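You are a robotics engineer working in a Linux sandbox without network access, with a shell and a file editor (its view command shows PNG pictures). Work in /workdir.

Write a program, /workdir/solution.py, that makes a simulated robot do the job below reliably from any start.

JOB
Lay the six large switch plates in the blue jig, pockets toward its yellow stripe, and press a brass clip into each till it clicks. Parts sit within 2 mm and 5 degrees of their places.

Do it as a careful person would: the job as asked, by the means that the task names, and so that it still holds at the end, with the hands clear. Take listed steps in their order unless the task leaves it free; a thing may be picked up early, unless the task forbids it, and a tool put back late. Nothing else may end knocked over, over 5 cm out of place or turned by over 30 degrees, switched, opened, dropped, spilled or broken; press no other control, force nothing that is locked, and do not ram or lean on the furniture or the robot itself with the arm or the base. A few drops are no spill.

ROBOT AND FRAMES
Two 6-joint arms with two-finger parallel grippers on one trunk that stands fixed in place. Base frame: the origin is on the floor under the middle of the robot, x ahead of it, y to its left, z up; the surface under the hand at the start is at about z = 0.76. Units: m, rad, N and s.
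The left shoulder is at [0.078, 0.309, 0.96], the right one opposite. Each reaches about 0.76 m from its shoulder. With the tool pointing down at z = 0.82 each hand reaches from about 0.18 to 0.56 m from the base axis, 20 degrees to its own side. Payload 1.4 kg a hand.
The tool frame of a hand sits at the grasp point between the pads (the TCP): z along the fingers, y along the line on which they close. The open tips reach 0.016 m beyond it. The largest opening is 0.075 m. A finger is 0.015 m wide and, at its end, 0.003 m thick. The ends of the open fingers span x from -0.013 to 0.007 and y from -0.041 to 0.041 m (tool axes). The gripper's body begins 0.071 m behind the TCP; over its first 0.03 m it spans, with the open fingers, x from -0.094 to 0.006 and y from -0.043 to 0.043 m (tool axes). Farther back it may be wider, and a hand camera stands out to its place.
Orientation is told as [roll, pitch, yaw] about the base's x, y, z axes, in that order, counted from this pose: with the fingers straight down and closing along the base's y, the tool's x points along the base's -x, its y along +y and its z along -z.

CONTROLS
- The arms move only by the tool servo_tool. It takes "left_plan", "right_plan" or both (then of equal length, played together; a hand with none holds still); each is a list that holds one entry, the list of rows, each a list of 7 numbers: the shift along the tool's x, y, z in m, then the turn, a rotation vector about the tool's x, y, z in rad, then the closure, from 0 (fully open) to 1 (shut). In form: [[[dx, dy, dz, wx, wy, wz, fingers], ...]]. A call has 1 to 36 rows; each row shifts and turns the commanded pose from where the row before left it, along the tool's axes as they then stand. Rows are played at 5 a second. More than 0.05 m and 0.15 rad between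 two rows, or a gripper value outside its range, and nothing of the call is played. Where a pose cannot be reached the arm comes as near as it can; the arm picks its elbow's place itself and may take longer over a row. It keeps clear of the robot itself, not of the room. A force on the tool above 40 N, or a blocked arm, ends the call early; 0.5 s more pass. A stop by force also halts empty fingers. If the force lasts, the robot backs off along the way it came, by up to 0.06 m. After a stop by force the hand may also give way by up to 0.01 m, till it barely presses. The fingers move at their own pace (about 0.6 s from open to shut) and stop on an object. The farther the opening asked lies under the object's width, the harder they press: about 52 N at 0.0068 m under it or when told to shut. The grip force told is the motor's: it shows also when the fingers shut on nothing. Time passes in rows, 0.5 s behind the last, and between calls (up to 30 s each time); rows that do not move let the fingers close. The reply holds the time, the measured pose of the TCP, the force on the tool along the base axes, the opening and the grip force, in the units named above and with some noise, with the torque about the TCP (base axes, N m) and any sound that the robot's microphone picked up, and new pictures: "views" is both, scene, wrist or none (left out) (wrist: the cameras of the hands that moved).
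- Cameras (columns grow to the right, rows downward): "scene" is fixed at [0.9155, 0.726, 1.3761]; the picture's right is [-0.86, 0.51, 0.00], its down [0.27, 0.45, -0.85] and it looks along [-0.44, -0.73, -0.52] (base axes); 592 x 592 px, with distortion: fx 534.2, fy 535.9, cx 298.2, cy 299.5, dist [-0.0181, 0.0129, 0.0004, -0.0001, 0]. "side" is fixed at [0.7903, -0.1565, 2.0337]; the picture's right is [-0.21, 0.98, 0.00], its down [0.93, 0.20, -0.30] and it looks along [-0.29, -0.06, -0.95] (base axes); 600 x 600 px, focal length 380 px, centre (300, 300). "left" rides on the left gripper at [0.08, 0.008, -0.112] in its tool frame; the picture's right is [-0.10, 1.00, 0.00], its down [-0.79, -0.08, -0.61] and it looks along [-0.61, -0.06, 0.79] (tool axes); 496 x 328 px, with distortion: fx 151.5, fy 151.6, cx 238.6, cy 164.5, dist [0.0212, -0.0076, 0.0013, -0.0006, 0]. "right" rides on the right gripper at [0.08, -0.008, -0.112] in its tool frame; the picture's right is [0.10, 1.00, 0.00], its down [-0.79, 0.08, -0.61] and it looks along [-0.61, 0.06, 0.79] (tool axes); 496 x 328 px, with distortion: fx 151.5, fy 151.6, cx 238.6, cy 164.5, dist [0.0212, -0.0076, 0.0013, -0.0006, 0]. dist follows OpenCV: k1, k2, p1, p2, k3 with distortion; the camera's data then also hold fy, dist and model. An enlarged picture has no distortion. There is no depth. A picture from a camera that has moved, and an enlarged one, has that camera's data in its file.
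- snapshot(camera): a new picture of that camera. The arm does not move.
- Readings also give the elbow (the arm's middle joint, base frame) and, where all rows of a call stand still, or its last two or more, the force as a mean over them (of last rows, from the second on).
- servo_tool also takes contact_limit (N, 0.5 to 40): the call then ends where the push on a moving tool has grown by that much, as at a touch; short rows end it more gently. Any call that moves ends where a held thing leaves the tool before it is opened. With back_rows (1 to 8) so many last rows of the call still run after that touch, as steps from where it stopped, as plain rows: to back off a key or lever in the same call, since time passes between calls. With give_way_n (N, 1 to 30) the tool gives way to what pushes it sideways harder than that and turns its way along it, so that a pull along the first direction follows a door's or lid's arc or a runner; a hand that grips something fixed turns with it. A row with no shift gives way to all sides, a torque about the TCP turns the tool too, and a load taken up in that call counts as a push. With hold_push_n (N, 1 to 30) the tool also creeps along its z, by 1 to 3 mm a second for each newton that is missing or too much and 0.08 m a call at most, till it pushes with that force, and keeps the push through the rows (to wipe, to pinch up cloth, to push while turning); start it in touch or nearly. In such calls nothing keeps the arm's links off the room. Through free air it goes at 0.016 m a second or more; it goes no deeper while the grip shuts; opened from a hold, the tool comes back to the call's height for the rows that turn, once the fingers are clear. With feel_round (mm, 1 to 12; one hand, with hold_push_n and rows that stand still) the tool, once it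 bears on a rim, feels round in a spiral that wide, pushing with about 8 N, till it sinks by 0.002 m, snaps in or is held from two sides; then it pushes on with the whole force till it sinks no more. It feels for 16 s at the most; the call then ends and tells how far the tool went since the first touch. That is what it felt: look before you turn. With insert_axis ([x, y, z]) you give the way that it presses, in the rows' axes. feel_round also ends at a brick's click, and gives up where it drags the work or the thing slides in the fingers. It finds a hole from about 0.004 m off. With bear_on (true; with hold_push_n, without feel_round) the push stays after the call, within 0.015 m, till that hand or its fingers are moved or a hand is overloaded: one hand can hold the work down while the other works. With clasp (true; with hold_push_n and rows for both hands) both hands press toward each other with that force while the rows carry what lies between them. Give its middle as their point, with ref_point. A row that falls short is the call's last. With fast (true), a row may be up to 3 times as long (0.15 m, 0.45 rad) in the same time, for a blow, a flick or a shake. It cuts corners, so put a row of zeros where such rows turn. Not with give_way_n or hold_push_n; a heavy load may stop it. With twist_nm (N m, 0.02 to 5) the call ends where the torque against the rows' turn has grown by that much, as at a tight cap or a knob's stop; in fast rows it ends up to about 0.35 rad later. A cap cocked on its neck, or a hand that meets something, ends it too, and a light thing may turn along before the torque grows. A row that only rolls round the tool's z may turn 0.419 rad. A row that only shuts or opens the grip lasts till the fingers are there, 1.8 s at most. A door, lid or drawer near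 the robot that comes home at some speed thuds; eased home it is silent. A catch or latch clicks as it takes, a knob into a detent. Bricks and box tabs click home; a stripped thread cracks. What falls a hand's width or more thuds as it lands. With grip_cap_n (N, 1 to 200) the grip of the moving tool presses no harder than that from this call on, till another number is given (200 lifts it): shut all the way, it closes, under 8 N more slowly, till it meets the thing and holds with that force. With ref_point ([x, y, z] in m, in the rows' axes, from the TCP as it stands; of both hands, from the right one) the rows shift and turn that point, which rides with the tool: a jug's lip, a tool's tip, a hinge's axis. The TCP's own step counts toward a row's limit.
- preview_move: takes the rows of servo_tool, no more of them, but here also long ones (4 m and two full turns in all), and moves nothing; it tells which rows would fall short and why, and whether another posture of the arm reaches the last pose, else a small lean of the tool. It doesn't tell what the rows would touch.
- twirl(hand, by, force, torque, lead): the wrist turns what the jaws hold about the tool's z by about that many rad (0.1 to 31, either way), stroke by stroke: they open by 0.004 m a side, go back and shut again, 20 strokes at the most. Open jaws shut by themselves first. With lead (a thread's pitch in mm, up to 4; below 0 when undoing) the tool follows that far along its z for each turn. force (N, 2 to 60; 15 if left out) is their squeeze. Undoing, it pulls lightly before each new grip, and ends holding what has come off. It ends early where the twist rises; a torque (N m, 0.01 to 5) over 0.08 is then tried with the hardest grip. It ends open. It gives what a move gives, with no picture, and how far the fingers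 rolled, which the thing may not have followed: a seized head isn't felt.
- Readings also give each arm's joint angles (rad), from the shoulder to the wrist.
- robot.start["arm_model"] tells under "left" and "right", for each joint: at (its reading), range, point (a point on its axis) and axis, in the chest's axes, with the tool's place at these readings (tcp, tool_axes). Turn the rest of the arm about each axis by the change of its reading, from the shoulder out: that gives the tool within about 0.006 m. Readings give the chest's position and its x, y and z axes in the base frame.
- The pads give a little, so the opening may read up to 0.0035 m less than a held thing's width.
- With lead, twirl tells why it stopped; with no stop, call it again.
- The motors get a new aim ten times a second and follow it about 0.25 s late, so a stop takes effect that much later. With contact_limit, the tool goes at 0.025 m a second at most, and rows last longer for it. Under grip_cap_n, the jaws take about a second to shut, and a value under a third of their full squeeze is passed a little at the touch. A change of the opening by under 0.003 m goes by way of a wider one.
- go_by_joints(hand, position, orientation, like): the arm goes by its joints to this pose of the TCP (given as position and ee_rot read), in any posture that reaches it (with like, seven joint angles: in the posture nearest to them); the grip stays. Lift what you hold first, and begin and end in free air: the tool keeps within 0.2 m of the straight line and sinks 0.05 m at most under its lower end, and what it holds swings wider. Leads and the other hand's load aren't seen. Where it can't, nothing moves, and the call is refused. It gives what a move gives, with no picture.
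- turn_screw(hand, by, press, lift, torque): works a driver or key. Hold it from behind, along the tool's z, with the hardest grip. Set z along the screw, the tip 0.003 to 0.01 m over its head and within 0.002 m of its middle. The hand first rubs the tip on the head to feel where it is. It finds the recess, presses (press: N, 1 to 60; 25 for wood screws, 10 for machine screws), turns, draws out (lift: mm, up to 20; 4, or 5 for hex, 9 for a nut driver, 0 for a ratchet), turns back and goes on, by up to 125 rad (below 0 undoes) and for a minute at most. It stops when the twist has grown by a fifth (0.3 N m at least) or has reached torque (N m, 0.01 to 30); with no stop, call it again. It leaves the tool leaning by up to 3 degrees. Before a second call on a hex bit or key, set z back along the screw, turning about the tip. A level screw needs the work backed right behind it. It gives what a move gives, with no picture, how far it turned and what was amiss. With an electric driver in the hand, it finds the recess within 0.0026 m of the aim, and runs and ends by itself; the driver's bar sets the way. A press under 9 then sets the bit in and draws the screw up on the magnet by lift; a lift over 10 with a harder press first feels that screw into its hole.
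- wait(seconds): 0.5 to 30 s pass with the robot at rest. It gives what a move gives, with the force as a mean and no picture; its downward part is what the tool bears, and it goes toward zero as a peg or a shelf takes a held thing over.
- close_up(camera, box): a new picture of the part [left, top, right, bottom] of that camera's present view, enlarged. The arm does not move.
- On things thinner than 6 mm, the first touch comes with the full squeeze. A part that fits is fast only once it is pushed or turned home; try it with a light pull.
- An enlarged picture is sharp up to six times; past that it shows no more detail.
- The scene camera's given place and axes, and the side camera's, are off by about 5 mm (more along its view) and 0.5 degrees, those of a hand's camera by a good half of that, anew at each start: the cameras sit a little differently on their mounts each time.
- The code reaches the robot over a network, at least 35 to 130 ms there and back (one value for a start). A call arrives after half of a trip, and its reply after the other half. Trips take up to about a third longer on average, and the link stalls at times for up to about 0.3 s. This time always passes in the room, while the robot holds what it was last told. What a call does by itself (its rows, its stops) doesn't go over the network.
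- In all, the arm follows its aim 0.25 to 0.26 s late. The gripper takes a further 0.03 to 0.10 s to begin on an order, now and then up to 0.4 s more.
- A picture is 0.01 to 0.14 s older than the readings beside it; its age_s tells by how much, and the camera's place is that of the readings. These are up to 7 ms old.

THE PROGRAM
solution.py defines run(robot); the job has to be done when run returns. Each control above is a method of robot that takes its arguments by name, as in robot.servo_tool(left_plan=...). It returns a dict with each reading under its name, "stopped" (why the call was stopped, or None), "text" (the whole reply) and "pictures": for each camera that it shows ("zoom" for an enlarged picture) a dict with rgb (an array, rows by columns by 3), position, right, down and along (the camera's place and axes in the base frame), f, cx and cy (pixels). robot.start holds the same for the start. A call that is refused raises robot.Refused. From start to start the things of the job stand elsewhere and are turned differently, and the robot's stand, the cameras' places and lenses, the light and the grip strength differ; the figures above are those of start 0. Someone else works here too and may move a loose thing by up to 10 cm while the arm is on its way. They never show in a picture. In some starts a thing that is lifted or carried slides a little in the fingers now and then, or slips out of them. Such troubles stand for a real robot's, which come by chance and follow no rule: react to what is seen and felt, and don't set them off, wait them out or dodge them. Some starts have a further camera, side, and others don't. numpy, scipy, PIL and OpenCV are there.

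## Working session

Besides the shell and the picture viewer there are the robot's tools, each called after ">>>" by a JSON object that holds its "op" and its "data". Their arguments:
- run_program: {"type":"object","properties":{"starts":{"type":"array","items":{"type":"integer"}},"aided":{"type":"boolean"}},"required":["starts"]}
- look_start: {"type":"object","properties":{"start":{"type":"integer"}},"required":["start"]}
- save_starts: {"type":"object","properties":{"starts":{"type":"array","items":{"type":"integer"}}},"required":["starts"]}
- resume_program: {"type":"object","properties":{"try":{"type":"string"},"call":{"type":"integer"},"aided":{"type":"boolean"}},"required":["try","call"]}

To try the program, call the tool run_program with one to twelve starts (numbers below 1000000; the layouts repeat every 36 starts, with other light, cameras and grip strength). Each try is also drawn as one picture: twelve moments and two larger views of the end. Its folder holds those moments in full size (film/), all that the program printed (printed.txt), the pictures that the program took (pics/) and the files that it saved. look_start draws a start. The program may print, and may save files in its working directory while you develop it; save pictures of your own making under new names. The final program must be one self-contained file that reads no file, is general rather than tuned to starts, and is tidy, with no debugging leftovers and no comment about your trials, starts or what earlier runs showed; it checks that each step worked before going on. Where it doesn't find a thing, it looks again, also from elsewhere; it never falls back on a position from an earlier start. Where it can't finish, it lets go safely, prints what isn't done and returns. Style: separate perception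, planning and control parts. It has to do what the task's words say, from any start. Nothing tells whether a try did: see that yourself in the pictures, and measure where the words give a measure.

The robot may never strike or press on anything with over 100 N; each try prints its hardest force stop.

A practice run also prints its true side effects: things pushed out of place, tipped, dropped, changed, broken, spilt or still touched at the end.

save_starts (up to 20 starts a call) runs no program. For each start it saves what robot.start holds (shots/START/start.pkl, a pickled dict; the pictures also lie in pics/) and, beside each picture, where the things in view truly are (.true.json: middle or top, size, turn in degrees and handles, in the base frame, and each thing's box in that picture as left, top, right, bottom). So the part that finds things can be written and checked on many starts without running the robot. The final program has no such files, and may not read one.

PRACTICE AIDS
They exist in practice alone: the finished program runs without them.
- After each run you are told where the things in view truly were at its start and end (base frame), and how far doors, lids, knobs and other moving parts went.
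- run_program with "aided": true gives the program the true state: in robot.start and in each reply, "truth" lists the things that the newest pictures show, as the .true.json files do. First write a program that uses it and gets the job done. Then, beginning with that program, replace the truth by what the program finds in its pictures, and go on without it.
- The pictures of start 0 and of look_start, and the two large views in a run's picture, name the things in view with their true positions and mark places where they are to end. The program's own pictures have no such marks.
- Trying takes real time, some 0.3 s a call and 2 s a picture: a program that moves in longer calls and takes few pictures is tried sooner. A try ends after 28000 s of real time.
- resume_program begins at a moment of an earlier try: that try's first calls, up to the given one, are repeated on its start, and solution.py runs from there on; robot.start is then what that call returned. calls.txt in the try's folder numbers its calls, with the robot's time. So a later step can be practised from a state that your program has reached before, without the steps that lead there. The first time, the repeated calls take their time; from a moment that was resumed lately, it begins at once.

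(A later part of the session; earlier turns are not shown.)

```bash
cd /workdir && wc -l src/*.py && cat build.py && cat src/c_plan.py
```

```text
   232 src/a_head.py
   834 src/b_see.py
   403 src/c_plan.py
   185 src/d_ctl.py
   630 src/e_job.py
    22 src/x1.py
    71 src/x2.py
    18 src/x3.py
    21 src/x4.py
    19 src/x5.py
    17 src/x6.py
    38 src/x7.py
    80 src/x8.py
    36 src/z_debug.py
  2606 total
import sys,re
parts=['a_head','b_see','c_plan','d_ctl','e_job']
src=''.join(open(f'/workdir/src/{p}.py').read() for p in parts)
if len(sys.argv)>1 and sys.argv[1]=='final':
    src=''.join(l for l in src.splitlines(True) if 'DBG(' not in l)
else:
    src+=open('/workdir/src/z_debug.py').read()
    for a in sys.argv[1:]: src+=open(f'/workdir/src/{a}.py').read()
open('/workdir/solution.py','w').write(src); compile(src,'s','exec')


# ======================================================================
# Planning
# ======================================================================

def park_joints(side):
    return np.array([0.75 * side, 0.1, 0.0, -0.15, 0.0, 0.0])


def view_pose(model, point, yaw, tilt, span, angle=18 * DEG, roll=0.0):
    """Tool pose whose camera is `span` from a point and sees it `angle` off the tool's z.

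    The fingertips are 30 degrees off; points at smaller angles are clear of them.
    """
    rotation = hand_rotation(yaw, tilt, roll)
    sight = rotation @ (-np.sin(angle), 0, np.cos(angle))
    return make_pose(np.asarray(point) - span * sight - rotation @ model.mount[:3, 3], rotation)


def lowest_point(model, tool):
    """Height above the table of the fingertips or the camera, whichever is lower."""
    tip, camera = carry(tool, [(0, 0, TIP_Z), model.mount[:3, 3]])[:, 2]
    return min(tip, camera - 0.02) - TABLE_Z


def clear_of_trunk(model, tool):
    return all(x > 0.16 or abs(y) > 0.42 for x, y, _ in carry(tool, [model.mount[:3, 3], ArmModel.TOOL]))


def plan_view(model, point, span, tilt=0.0, turn=0.0, roll=0.0, angle=18 * DEG, clearance=0.04):
    """A pose that views the point much as asked and that the arm reaches, or None."""
    for more_span, more_tilt in itertools.product((0, 0.04, 0.08, 0.14, 0.2), np.arange(0, 45, 5) * DEG):
        if tilt + more_tilt < 42 * DEG:
            pose = view_pose(model, point, model.bearing(point) + turn, tilt + more_tilt, span + more_span, angle, roll)
            out = np.hypot(*(pose[:2, 3] - model.base[:2]))
            if model.slack(pose) > 0.05 and lowest_point(model, pose) > clearance and out > 0.2 and clear_of_trunk(model, pose):
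                return pose
    return None


def plan_lift(model, pose, height):
    """The pose `height` higher, drawn in toward the shoulder as far as the arm needs."""
    inward = rot_z(model.bearing(pose[:3, 3])) @ (-1, 0, 0)
    options = [make_pose(inward * pull) @ raised(pose, height) for pull in np.arange(0, 0.1, 0.002)]
    return next((option for option in options if model.slack(option) > 0), max(options, key=model.slack))


def survey_points(model, shift=0.0):
    """Places on the table that together cover one arm's reach; `shift` moves them between those."""
    rings = ((0.3, (-50, -18, 14, 45)), (0.41, (42, 18, -6, -30)), (0.52, (-28, -8, 12, 32)), (0.64, (26, 10, -6, -22)))
    return [model.base * (1, 1, 0) + rot_z(-model.side * (bearing + 10 * shift) * DEG) @ (out + 0.05 * shift, 0, TABLE_Z)
            for out, bearings in rings for bearing in bearings]


def points_round(place):
    """Places to look at for a part that may have been moved."""
    return [place + rot_z(quarter * np.pi / 2) @ (0.075, 0, 0) for quarter in range(4)]


def points_along(start, end):
    """Places to look at for a part that left the fingers on the way between two others."""
    return list(np.linspace(start, end, int(np.linalg.norm(end - start) / 0.07) + 2))


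@dataclass(eq=False)
class Part:
    """A loose part where it was last seen, whether it lies askew, and the grasps that failed on it."""
    kind: Kind
    pose: np.ndarray
    askew: bool = False
    failed: list = field(default_factory=list)

    @property
    def hopeless(self):
        return len(self.failed) >= 8

    @property
    def foot(self):
        return lying_frame(self.pose, self.kind.size)[0]

    @property
    def size(self):
        return lying_frame(self.pose, self.kind.size)[1]


class Obstacles:
    """Boxes to keep clear of, each given by the pose of its foot and its size."""

    def __init__(self, boxes):
        self.frames = np.array([inverse(pose @ make_pose((0, 0, size[2] / 2))) for pose, size in boxes])
        self.halves = np.array([size / 2 for _, size in boxes])

    def room(self, points):
        """Least distance of some points from the boxes; below 0 inside one."""
        local = np.einsum("bij,pj->pbi", self.frames[:, :3, :3], points) + self.frames[:, :3, 3]
        return (np.abs(local) - self.halves).max(2).min()


GAPS = np.array([8, 6, 4.5, 3.5, 2.5]) * MM
TILTS = np.arange(0, 49, 3) * DEG
SEATING_TILTS = TILTS[:8]
RIGHTING_TILTS = {PLATE: np.array([47, -33]) * DEG, CLIP: np.array([42, -25]) * DEG}


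@dataclass
class Grasp:
    """A way to hold a box of some size: the hand faces `quarter` right angles from its x axis."""
    size: np.ndarray
    quarter: int
    tilt: float
    ahead: float = 0.0
    deep: bool = False
    gap: float = GAPS[0]

    @property
    def width(self):
        return self.size[1 - self.quarter % 2]

    @property
    def height(self):
        """Height of the fingertips above the foot; unless deep, they stay clear of a seat's rim."""
        return 3.5 * MM if self.deep else self.size[2] - 4.8 * MM

    @property
    def hold(self):
        """The tool's pose in the frame of the foot."""
        back = TIP_FRONT * min(1 - self.tilt / (45 * DEG), 1)
        height = self.height + (TIP_FRONT - TIP_BACK) * max(-np.sin(self.tilt), 0)
        corner = rot_z(self.quarter * np.pi / 2) @ (self.ahead - back, 0, height)
        rotation = hand_rotation(self.quarter * np.pi / 2, self.tilt)
        return make_pose(corner - rotation @ (TIP_FRONT, 0, TIP_Z), rotation)

    @property
    def outline(self):
        """Points on the opened fingers, the gripper's body and the camera, in the tool frame."""
        fingers = [(x, side * (self.width / 2 + y), z) for z, thickness, back in FINGER_SECTIONS[:3]
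                   for x in np.linspace(back, TIP_FRONT, 4) for y in (0, self.gap + thickness) for side in (-1, 1)]
        return np.r_[fingers, HAND_BULK]

    def rolled(self, tilt):
        """The tool's pose over a spot on which the held box comes to rest when the hand leans by another tilt."""
        hold = make_pose(rotation=hand_rotation(self.quarter * np.pi / 2, tilt))
        box = carry(hold @ inverse(self.hold), box_corners(*self.size[:2] / 2, 0, self.size[2]))
        tips = carry(hold, [(x, 0, TIP_Z) for x in (TIP_FRONT, TIP_BACK)])
        return make_pose(-np.r_[box.mean(0)[:2], np.r_[box, tips][:, 2].min()]) @ hold


@dataclass
class Move:
    """One arm takes a part to its seat in a slot or, with no slot, to a spot on the table.

    `goal` is the part's pose in the seat, or else the tool's pose at the spot.
    """
    cost: float
    model: ArmModel
    part: Part
    grasp: Grasp
    goal: np.ndarray
    slot: int = None


def plan_glide(model, tool, gap=GAPS[0]):
    """A far and a near pose from which the hand glides down and outward to `tool`.

    On that way no joint stands still or turns back, so that their friction is predictable.
    """
    outward = rot_z(model.bearing(tool[:3, 3]))
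    return [make_pose(outward @ offset) @ tool for offset in ((-0.016, 0.005 * model.side, 0.024), (-0.4 * gap, 0, 0.009))]


def strain(model, tool):
    """The cost of working at a pose: a straight elbow makes the arm coarse, and the trunk cramps it."""
    if model.slack(tool) < 0.02 or not clear_of_trunk(model, tool) or model.slack(plan_glide(model, tool)[0]) < 0:
        return np.inf
    x, y, _ = carry(tool, ArmModel.TOOL)
    cramp = max(min(0.25 - x, 0.25 - abs(y)), 0)
    elbow = model.motors(tool)[2]
    return (min(elbow + 0.4, 0) / 0.3) ** 2 + (min(elbow + 0.85, 0) / 0.07) ** 2 + (cramp / 0.02) ** 2


def tilt_cost(tilt):
    return (tilt / 0.3) ** 2 + 0.3 * (tilt > 0)


def fit_fingers(grasp, tool, obstacles):
    """Open a grasp as wide as its surroundings allow; gives the cost of the narrowness."""
    for grasp.gap in GAPS:
        lack = max(2 * MM - obstacles.room(carry(tool, grasp.outline)), 0)
        if not lack:
            break
    return (GAPS[0] - grasp.gap) / (3 * MM) + lack / (0.3 * MM)


def plan_grasps(model, part, obstacles):
    """The grasps that an arm can make on a part, each with its cost, the cheapest first."""
    foot, size, options = part.foot, part.size, []
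    if np.hypot(*(foot[:2, 3] - model.base[:2])) > model.REACH:
        return options
    for quarter, shift, deep in itertools.product(range(4), (0, -1, 1, -2, 2), {False, part.askew}):
        for tilt in TILTS:
            grasp = Grasp(size, quarter, tilt, shift * size[quarter % 2] / 7, deep or tilt > SEATING_TILTS[-1])
            tool = foot @ grasp.hold
            effort = strain(model, tool)
            if effort < np.inf:
                lowest = tool if part.askew else raised(tool, 2.1 * MM - grasp.height)
                cost = effort + tilt_cost(tilt) + fit_fingers(grasp, lowest, obstacles) + 0.8 * abs(shift)
                cost += 0.5 * (quarter % 2) + 2 * (part.askew and not deep) + 3 * part.failed.count((model.side, quarter))
                options.append((cost, grasp))
                if tilt >= SEATING_TILTS[-1] and effort < 1:
                    break
    return sorted(options, key=lambda option: option[0])


def seating_cost(model, kind, grasp, jig, slot):
    """The cost of putting a part held like this in a slot, and the pose in which it would sit."""
    seat = jig @ seat_pose(kind, slot)
    seats = [seat @ make_pose(rotation=rot_z(turn)) for turn in np.arange(0, 6, kind.period)]
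    effort, seat = min(((strain(model, seat @ grasp.hold), seat) for seat in seats), key=lambda pair: pair[0])
    return 2 * effort if effort < 2.3 and grasp.tilt <= SEATING_TILTS[-1] else np.inf, seat


def plan_seating(model, part, grasps, jig, slot):
    """The cheapest move that takes a part straight to a slot, or None."""
    best = None
    for cost, grasp in grasps:
        if best and cost >= best.cost:
            break
        if grasp.tilt <= SEATING_TILTS[-1]:
            more, seat = seating_cost(model, part.kind, grasp, jig, slot)
            if cost + more < (best.cost if best else np.inf):
                best = Move(cost + more, model, part, grasp, seat, slot)
    return best


def seating_holds(models, kind, jig, slot):
    """The cheapest holds with which a slot can be served, each as cost, arm and hold."""
    holds = []
    for model, quarter in itertools.product(models, range(4)):
        grasps = [Grasp(kind.size, quarter, tilt) for tilt in SEATING_TILTS]
        holds.append(min(((tilt_cost(grasp.tilt) + seating_cost(model, kind, grasp, jig, slot)[0], model, grasp.hold)
                          for grasp in grasps), key=lambda hold: hold[0]))
    return [hold for hold in holds if hold[0] < min(cost for cost, _, _ in holds) + 2.5]


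def plan_push(models, seat):
    """The arm and the tool pose with which shut fingertips rest on the clip in a seat."""
    grasps = [Grasp(CLIP.size, quarter, tilt, 2 * MM) for quarter in range(4) for tilt in SEATING_TILTS]
    pushes = [(model, raised(seat @ grasp.hold, CLIP.size[2] - grasp.height), grasp.tilt)
              for model in models for grasp in grasps]
    return min(pushes, key=lambda push: strain(*push[:2]) + tilt_cost(push[2]))[:2]


class FreeSpace:
    """The spots near the jig where a part of some kind can be put down and taken up again at any angle."""

    def __init__(self, kind, obstacles, clutter, jig):
        self.obstacles, self.clutter = obstacles, clutter
        radius = np.hypot(*kind.size[:2]) / 2 + 0.02
        disc = np.array([(x, y, 5 * MM) for x, y in itertools.product(np.linspace(-radius, radius, 17), repeat=2)
                         if np.hypot(x, y) <= radius])
        spots = grid(np.arange(260, 600, 20), np.arange(-420, 421, 20), [0]) + (0, jig[1, 3], TABLE_Z)
        self.spots = [spot for spot in spots if clutter.at(spot + disc) < 0.012 and obstacles.room(spot + disc) > 0]

    def risk(self, tool):
        """The cost of bringing a leaning hand's body or camera down near known or unknown things."""
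        bulk = carry(tool, HAND_BULK)
        low = bulk[bulk[:, 2] < TABLE_Z + 0.04]
        if not len(low):
            return 0.0
        beneath = (low[:, None] + grid(*[range(-12, 13, 4)] * 2, [0])).reshape(-1, 3)
        return np.inf if self.obstacles.room(low) < 8 * MM else min(10 * self.clutter.at(beneath), 1.5)


def plan_spot(model, tool, hold, space, next_holds, toward):
    """The tool pose that puts down a part now held at `tool` where one of the next holds can take over, or None."""
    def suits(model, tool, limit):
        effort = strain(model, tool)
        return effort < limit and effort + space.risk(tool) < limit

    facing = np.arctan2(-hold[0, 1], hold[1, 1])
    spots = sorted(space.spots, key=lambda spot: np.linalg.norm(spot - tool[:3, 3]) + np.linalg.norm(spot - toward))
    for limit, spot, turn in itertools.product((0.6, 2.3), spots, np.array([0, 30, -30, 60, -60, 90, -90]) * DEG):
        goal = make_pose(spot, rot_z(model.bearing(spot) + turn - facing))
        if (suits(model, goal @ hold, limit) and any(suits(other, goal @ then, limit) for _, other, then in next_holds)
                and all(model.slack(step) > -0.01 and clear_of_trunk(model, step)
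                        for step in plan_carry(model, tool, goal @ hold, 0.028))):
            return goal @ hold
    return None


def plan_staging(model, part, grasps, space, next_holds, toward):
    """The cheapest move of a part to a free spot from where one of the next holds can take over."""
    tried = set()
    for cost, grasp in grasps:
        if grasp.quarter not in tried and cost < grasps[0][0] + 3:
            tried.add(grasp.quarter)
            goal = plan_spot(model, part.foot @ grasp.hold, grasp.hold, space, next_holds, toward)
            if goal is not None:
                return Move(cost, model, part, grasp, goal)
    return None


def upright_holds(models, size):
    return [(0.0, model, Grasp(size, quarter, 0).hold) for model in models for quarter in range(4)]


def righting_grasps(part):
    """Pairs of a grasp and a hold at release that roll a tipped part toward its foot."""
    top, both = part.foot[:3, :3].T @ part.pose[:3, 2], RIGHTING_TILTS[part.kind]
    for quarter, (first, last) in itertools.product(range(4), (both, both[::-1])):
        if top @ rot_z(quarter * np.pi / 2)[:, 0] * np.sign(first) < -0.5 or top[2] < -0.5 and quarter % 2:
            grasp = Grasp(part.size, quarter, first, deep=True)
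            yield grasp, grasp.rolled(last)


def plan_rescue(models, part, obstacles, space):
    """A move that takes a part that lies askew to a free spot, rolling it over if it has tipped; or None."""
    place, righting = part.pose[:3, 3], list(righting_grasps(part))
    on_table = part.foot[2, 3] < TABLE_Z + 6 * MM and lies_level(part.pose)
    for (grasp, release), model in itertools.product(righting if on_table else (), models):
        tool = part.foot @ grasp.hold
        if strain(model, tool) + space.risk(tool) + fit_fingers(grasp, tool, obstacles) + len(part.failed) < 3:
            goal = plan_spot(model, tool, release, space, upright_holds(models, part.size), place)
            if goal is not None:
                return Move(0.0, model, part, grasp, goal)
    next_holds = [(0.0, model, grasp.hold) for model in models for grasp, _ in righting]
    moves = [plan_staging(model, part, plan_grasps(model, part, obstacles), space,
                          next_holds or upright_holds(models, part.size), place) for model in models]
    return min(filter(None, moves), key=lambda move: move.cost, default=None)


def plan_move(models, grasps, slots, jig, space):
    """The next move, given for each part the grasps of each arm; None if no part can be moved."""
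    parts = [part for part in grasps if any(grasps[part].values())]
    if not parts:
        return None
    kind = parts[0].kind
    holds = [seating_holds(models, kind, jig, slot) for slot in slots]
    direct, costs = {}, np.zeros((len(parts), len(slots)))
    for (i, part), (j, slot) in itertools.product(enumerate(parts), enumerate(slots)):
        moves = filter(None, (plan_seating(model, part, grasps[part][model], jig, slot) for model in models))
        direct[i, j] = min(moves, key=lambda move: move.cost, default=None)
        staged = min((options[0][0] + then + (5 if model is taker else 6 + 4 * options[0][1].tilt)
                      for model, options in grasps[part].items() if options for then, taker, _ in holds[j]), default=100)
        if direct[i, j] and direct[i, j].cost > staged:
            direct[i, j] = None
        costs[i, j] = (direct[i, j].cost if direct[i, j] else staged) + distance(part.pose, jig @ slot_pose(slot))

    for i, j in sorted(zip(*linear_sum_assignment(costs)), key=lambda pair: costs[pair]):
        if direct[i, j]:
            return direct[i, j]
        model, options = min(((m, o) for m, o in grasps[parts[i]].items() if o), key=lambda pair: pair[1][0][0])
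        for next_holds in (holds[j], upright_holds(models, kind.size)):
            move = plan_staging(model, parts[i], options, space, next_holds, (jig @ slot_pose(slots[j]))[:3, 3])
            if move:
                return move
    return None


def squared(held, quarter):
    """A part's pose in the tool frame once the closing fingers have centred and squared it."""
    across = held[:3, 1 - quarter % 2]
    turn = Rotation.from_rotvec(np.cross(across * np.sign(across[1]), (0, 1, 0))).as_matrix()
    return make_pose(held[:3, 3] * (1, 0, 1), turn @ held[:3, :3])


def plan_carry(model, start, goal, height):
    """Tool poses that lift a held part, take it across level, and end `height` over the goal."""
    turns = [model.motors(pose) for pose in (start, goal)]
    sweep = (turns[1] - turns[0]) @ (1, 0, 0, 0, 0, 1)
    sweep += wrapped(np.arctan2(*goal[1::-1, 1]) - np.arctan2(*start[1::-1, 1]) - sweep)
    unturned = make_pose(goal[:3, 3], rot_z(-sweep) @ goal[:3, :3])
    rest = Rotation.from_matrix(unturned[:3, :3] @ start[:3, :3].T).as_rotvec()
    count = int(max(distance(start, goal) / 0.022, abs(sweep) / 0.12)) + 1
    way = []
    for share in np.linspace(0, 1, count + 1):
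        place = start[:3, 3] + share * (goal[:3, 3] - start[:3, 3])
        rotation = rot_z(share * sweep) @ Rotation.from_rotvec(share * rest).as_matrix() @ start[:3, :3]
        way.append(plan_lift(model, make_pose((*place[:2], goal[2, 3]), rotation), height))
    return way


def plan_insertions(model, kind, seat, held):
    """Ways to seat a held part, as lists of tool poses, the easiest for the arm first.

    The arm is too coarse to hit the seat outright.  So one corner of the part dips
    into it, is drawn against both walls, and the part is then levelled there.
    """
    pull, level = (15, -0.4) if kind is PLATE else (9, 0)
    stages = np.array([(4.5, 4, 1), (4.5, -9, 1), (-pull, -9, 1), (-pull, -9, 0.25), (-2, -10, level)])
    ways = []
    for signs in np.array(list(itertools.product((-1, 1), repeat=2))):
        corner = np.r_[signs * kind.size[:2] / 2, 0]
        dip = 3.2 * MM / kind.size[1::-1] * signs[::-1] * (-1, 1)
        way = []
        for inward, height, share in stages:
            pose = nudged(seat, (0, 0, 0, *dip * share, 0))
            aim = corner + np.r_[-signs * inward * MM, kind.seat_depth + height * MM]
            way.append(make_pose(carry(seat, aim) - carry(pose, corner)) @ pose @ inverse(held))
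        if model.slack(way[0]) > 0 and model.slack(way[-1]) > -0.04:
            ways.append(way)
    return sorted(ways, key=lambda way: -model.motors(way[0])[2])
```

```bash
cd /workdir && cat src/x8.py && cat src/d_ctl.py
```

```text
# ---- insertion variants (development only)
LIMIT = 2600
BASE = [(4.5, 4, 1), (4.5, -9, 1), (-15, -9, 1), (-15, -9, 0.25), (-2, -10, -0.4)]
DEEP = [(4.5, 4, 1), (4.5, -14, 1), (-15, -14, 1), (-15, -14, 0.25), (-2, -14, -0.4)]
def _st(depth, pull): return [(4.5, 4, 1), (4.5, -depth, 1), (-pull, -depth, 1), (-pull, -depth, 0.25), (-2, -depth - 1, -0.4)]
VARIANTS = dict(
    base=(0, BASE, 0, True), lean=(1, BASE, 0, True), lean_nolag=(1, BASE, 0, False), lean12=(1, _st(12, 15), 0, True),
    lean12_nolag=(1, _st(12, 15), 0, False), nolag12=(0, _st(12, 15), 0, False), lean11p11=(1, _st(11, 11), 0, True))
def _ways(model, kind, seat, held, leaning, stages):
    ways = []
    for signs in np.array(list(itertools.product((-1, 1), repeat=2))):
        corner = np.r_[signs * kind.size[:2] / 2, 0]
        dip = 3.2 * MM / kind.size[1::-1] * signs[::-1] * (-1, 1)
        way = []
        for inward, height, share in stages:
            pose = nudged(seat, (0, 0, 0, *dip * share, 0))
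            aim = corner + np.r_[-signs * inward * MM, kind.seat_depth + height * MM]
            tool = make_pose(carry(seat, aim) - carry(pose, corner)) @ pose @ inverse(held)
            wrist = tool[:3, :3] @ (ArmModel.TOOL - (0, 0, ArmModel.WRIST))
            beyond = seat[:3, :2] @ signs * max(-inward, 0) * MM
            way.append(raised(tool, -leaning * max(beyond @ wrist / wrist[2] + 0.05 * np.linalg.norm(beyond), 0)))
        if model.slack(way[0]) > 0 and model.slack(way[-1]) > -0.04:
            ways.append((way, signs))
    return sorted(ways, key=lambda way: -model.motors(way[0][0])[2])
def _attempt(h, name, seat, split=False):
    arm = h.arm; dipmm, stages, index, lag = VARIANTS[name]
    ways = _ways(arm.model, h.kind, seat, h.held, dipmm, stages)
    way, signs = ways[index % len(ways)]
    arm.approach(way[0], (1.5 * MM, 1.5 * MM, 2 * MM))
    first = (way[0] - arm.pose)[:3, 3]
    def note(stage):
        picture, seat = h.measure(thorough=False)
        part = arm.pose @ h.held
        DBG('trial', name=name, stage=stage, signs=signs, off=step_between(seat, part) * 1e3, lift=arm.lift, first=first, grasp=(h.grasp.quarter, h.grasp.tilt), fits=outline_fits(picture, seat), q=arm.q)
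        return seat
    if split:
        note(0)
        for k in range(1, len(way)):
            poses = between(way[k - 1], way[k], 2.5 * MM, 0.12)
            aims, at = [], getattr(h, 'at', None) if k > 1 else arm.q
            for q in (arm.model.motors(p) for p in poses):
                aims.append(arm.model.nominal(q + arm.LAG * np.clip((q - at) / 0.003, -1, 1))); at = np.clip(at, q - 0.003, q + 0.003)
            h.at = at; arm.play_rows(aims, 1); seat = note(k)
    elif lag:
        arm.travel(*way[1:], step=2.5 * MM); seat = note(9)
    else:
        arm.travel(way[1], step=2.5 * MM, rest=0)
        extra = arm.model.solve(arm.aim) - arm.model.motors(way[1])
        poses = [p for a, b in zip(way[1:], way[2:]) for p in between(a, b, 2.5 * MM, 0.12)]
        arm.play_rows([arm.model.nominal(arm.model.motors(p) + extra) for p in poses], 1); seat = note(9)
    arm.ease()
    arm.travel(plan_lift(arm.model, arm.pose, 0.008), plan_glide(arm.model, way[0])[0], step=4 * MM)
    return seat
def _work(self):
    bench = self.bench; arm = bench.arms[1]; model = arm.model
    self.insist(bench.calibrate, arm)
    for point in survey_points(model)[4:12]: bench.examine(arm, point)
    rng = np.random.default_rng(int(abs(arm.q).sum() * 1e6))
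    for quarter, tilt in ((0, 7), (1, 7), (0, 0), (1, 0), (0, 4)):
        slot = min(SLOTS, key=lambda s: abs((bench.jig @ slot_pose(s))[1, 3] - (0.09 if tilt == 7 else 0.06 if tilt else -0.06)))
        moves = []
        for part in bench.stock(PLATE):
            grasps = [(c, g) for c, g in plan_grasps(model, part, bench.obstacles(but=part)) if g.quarter == quarter and abs(g.tilt - TILTS[tilt]) < 0.01 and g.ahead == 0]
            moves.append(plan_seating(model, part, grasps, bench.jig, slot))
        move = min(filter(None, moves), key=lambda m: m.cost, default=None)
        if move is None: print('no move', quarter, tilt); continue
        try:
            self.confirm(arm, move.part)
            h = Handling(bench, arm, move); h.pick(); bench.loose.remove(move.part)
            h.bring(move.goal @ inverse(h.held), move.goal[2, 3])
            _, seat = h.measure(thorough=True)
            if tilt == 7: seat = _attempt(h, 'lean', seat, split=True)
            for _ in range(2):
                for name in rng.permutation(list(VARIANTS)): seat = _attempt(h, str(name), seat)
            h.put_aside(); bench.scan(arm.pose[:3, 3], None, 0)
        except Setback as s:
            self.report(s)
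            if 'h' in locals(): h.abandon()
Job.work = _work


# ======================================================================
# Control of one arm
# ======================================================================

def read_pose(position, angles):
    return make_pose(position, Rotation.from_euler("xyz", angles).as_matrix() @ POINTING_DOWN)


def camera_pose(shot):
    axes = np.column_stack([shot["right"], shot["down"], shot["along"]])
    return make_pose(shot["position"], Rotation.from_matrix(axes).as_matrix())


def between(a, b, step, turn):
    """Poses on the straight way from a to b, ending with b."""
    change = step_between(a, b)
    count = int(np.ceil(max(np.linalg.norm(change[:3]) / step, np.linalg.norm(change[3:]) / turn, 1e-6)))
    return [nudged(a, change * (i + 1) / count) for i in range(count)]


class Arm:
    """One arm with its hand and camera.  Poses are actual ones unless called nominal."""

    # How far friction makes each joint trail its aim.
    LAG = np.array([3.7, 15.5, 10.0, 10.0, 9.5, 6.8]) * 1e-3
    MOST_ROWS = 36

    def __init__(self, robot, name):
        self.robot, self.name = robot, name
        self.side = 1 if name == "left" else -1
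        self.lens = robot.start["pictures"][name]
        self.aim = read_pose(robot.start[name + "_position"], robot.start[name + "_ee_rot"])
        self.model = ArmModel(self.side, inverse(self.aim) @ camera_pose(self.lens))
        self.q, self.play = self.model.solve(self.aim), np.zeros(6)
        self.opening, self.closure = robot.start[name + "_opening"], 0.0
        self.mount_doubt = 8 * MM
        self.trim = np.zeros(3)
        self.lift, self.clicks = 0.0, 0

    @property
    def pose(self):
        return self.model.actual(self.q, self.play)

    @property
    def holding(self):
        return self.closure == 1 and self.opening > 6 * MM

    def holds(self, width):
        return self.holding and -4.5 * MM < self.opening - width < 1.5 * MM

    @property
    def fingertips(self):
        corners = [(x, side * (self.opening / 2 + 1.5 * MM), TIP_Z) for x in (TIP_FRONT, TIP_BACK) for side in (-1, 1)]
        return carry(self.pose, corners)

    def call(self, control, **arguments):
        try:
            return control(**arguments)
        except self.robot.Refused as refusal:
            raise Setback(f"the robot refused: {refusal}") from refusal

    def read(self, reply):
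        q = self.model.solve(read_pose(reply[self.name + "_position"], reply[self.name + "_ee_rot"]))
        self.play = np.clip(self.play + (q - self.q) / 0.004, -1, 1)
        self.q, self.opening, self.lift = q, reply[self.name + "_opening"], reply[self.name + "_force"][2]
        for sound in re.findall("snap|click|pop", str(reply.get("heard"))):
            self.clicks += -1 if sound == "pop" else 1

    def look(self, points, margin=0.0):
        """An enlarged picture that shows these points with some margin round them."""
        camera = self.pose @ self.model.mount
        local = carry(inverse(camera), points)
        depth = np.maximum(local[:, 2:], 0.02)
        pixels = local[:, :2] / depth * self.lens["f"] + (self.lens["cx"], self.lens["cy"])
        border = margin / depth * self.lens["f"]
        frame = np.array(self.lens["rgb"].shape[1::-1], float)
        low, high = (pixels - border).min(0).clip(0, frame), (pixels + border).max(0).clip(0, frame)
        size = frame * np.clip(((high - low) / frame).max(), 1 / 6, 0.9)
        corner = np.clip((low + high - size) / 2, 0, frame - size)
        shot = self.call(self.robot.close_up, camera=self.name, box=[*map(float, corner), *map(float, corner + size)])
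        picture = Picture(shot["pictures"]["zoom"], camera)
        picture.hide_hand(self.pose, self.opening, self.mount_doubt)
        return picture

    def play_rows(self, aims, rest=0):
        """Send the motors through nominal poses, as far as they are within reach, then rest for some rows."""
        steps, last = [], self.aim
        for aim in aims:
            aim = make_pose(-self.trim) @ self.model.nominal(self.model.solve(make_pose(self.trim) @ aim, 0.16))
            for pose in between(last, aim, 0.048, 0.145):
                steps.append(step_between(last, pose))
                last = pose
        rows = [[*map(float, step), float(self.closure)] for step in steps + [np.zeros(6)] * rest]
        for first in range(0, len(rows), self.MOST_ROWS):
            reply = self.call(self.robot.servo_tool, **{self.name + "_plan": [rows[first:first + self.MOST_ROWS]]})
            self.read(reply)
            if reply["stopped"] or "out of reach" in reply["text"]:
                self.aim, self.trim = self.model.nominal(self.q), np.zeros(3)
                raise Setback(f"the {self.name} arm stopped: {reply['stopped'] or 'out of reach'}")
        self.aim = last

    def follow(self, joints, rest=1):
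        """Go through these motor angles, aiming ahead of each joint by its lag."""
        aims, at = [], self.q
        for q in np.clip(joints, self.model.LOWER_LIMITS, self.model.UPPER_LIMITS):
            aims.append(self.model.nominal(q + self.LAG * np.clip((q - at) / 0.003, -1, 1)))
            at = np.clip(at, q - 0.003, q + 0.003)
        self.play_rows(aims, rest)

    def swing(self, q):
        """Go by the joints, for long moves high above the table."""
        count = int(np.abs(q - self.q) @ (12, 12, 9, 7, 7, 6)) + 1
        self.follow([self.q + (q - self.q) * (i + 1) / count for i in range(count)])

    def travel(self, *poses, step=0.03, rest=1):
        """Go along straight lines through these poses."""
        way, last = [], self.pose
        for pose in poses:
            way += between(last, pose, step, 0.12)
            last = pose
        self.follow([self.model.motors(pose) for pose in way], rest)

    def rise(self, clearance):
        """Lift the hand that far above the table, drawing it in where the arm is stretched."""
        lack = clearance - lowest_point(self.model, self.pose)
        if lack > 5 * MM:
            self.travel(plan_lift(self.model, self.pose, lack), rest=0)

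    def set_opening(self, opening, rest=2):
        self.closure = float(np.clip(1 - opening / FULL_OPENING, 0, 1))
        self.play_rows([], rest)

    def press_home(self):
        """Aim ever deeper until something clicks; the soft joints turn the depth into force."""
        start, clicks = self.model.nominal(self.q), self.clicks
        for depth in np.arange(10, 35, 6) * MM:
            self.play_rows(between(self.aim, raised(start, -depth), 3 * MM, 0.05), rest=1)
            DBG('press', depth=depth, lift=self.lift, z=self.pose[2, 3], clicked=self.clicks > clicks)
            if self.clicks > clicks or self.lift > 30:
                return

    def ease(self):
        """Stop pushing sideways and bear down only lightly, so that the hand stays where it is."""
        self.play_rows(between(self.aim, raised(self.model.nominal(self.q), -8 * MM), 8 * MM, 0.05))

    def withdraw(self, gap):
        """Glide up from beside a part; that a part which was let go stays behind may stop the arm once."""
        way = plan_glide(self.model, self.pose, gap)[::-1]
        try:
            self.travel(*way, step=5 * MM, rest=0)
        except Setback:
            self.travel(way[-1], step=5 * MM, rest=0)

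    def release(self):
        self.ease()
        self.set_opening(self.opening + 12 * MM)
        self.withdraw(3 * MM)

    def set_trim(self, trim):
        """Shift all further aims by so much."""
        self.aim, self.trim = make_pose(self.trim - trim) @ self.aim, trim

    def correct(self, target, around):
        """Learn from what the hand has missed a pose by, keeping the trim near an earlier one."""
        outward = rot_z(self.q[0])
        trim = self.trim + outward @ ((0.6, 1.0, 0.7) * (outward.T @ (target - self.pose)[:3, 3]))
        self.set_trim(np.clip(trim, around - 7 * MM, around + 7 * MM))

    def approach(self, target, tolerance, gap=GAPS[0], tries=4):
        """Glide to a pose, again and again until the hand is within `tolerance`; tells whether it is within twice that."""
        far, near = plan_glide(self.model, target, gap)
        trim = self.trim
        for attempt in range(tries):
            if attempt:
                self.correct(target, trim)
            self.travel(*[near] * (attempt > 0), far, near, target, step=5 * MM)
            DBG('approach', name=self.name, miss=rot_z(-self.model.bearing(target[:3, 3])) @ (target - self.pose)[:3, 3], attempt=attempt, q=self.q, trim=self.trim)
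            miss = np.abs((target - self.pose)[:3, 3] / tolerance).max()
            if miss < 1:
                break
        if miss > 2:
            self.set_trim(trim)
        return miss < 2
```

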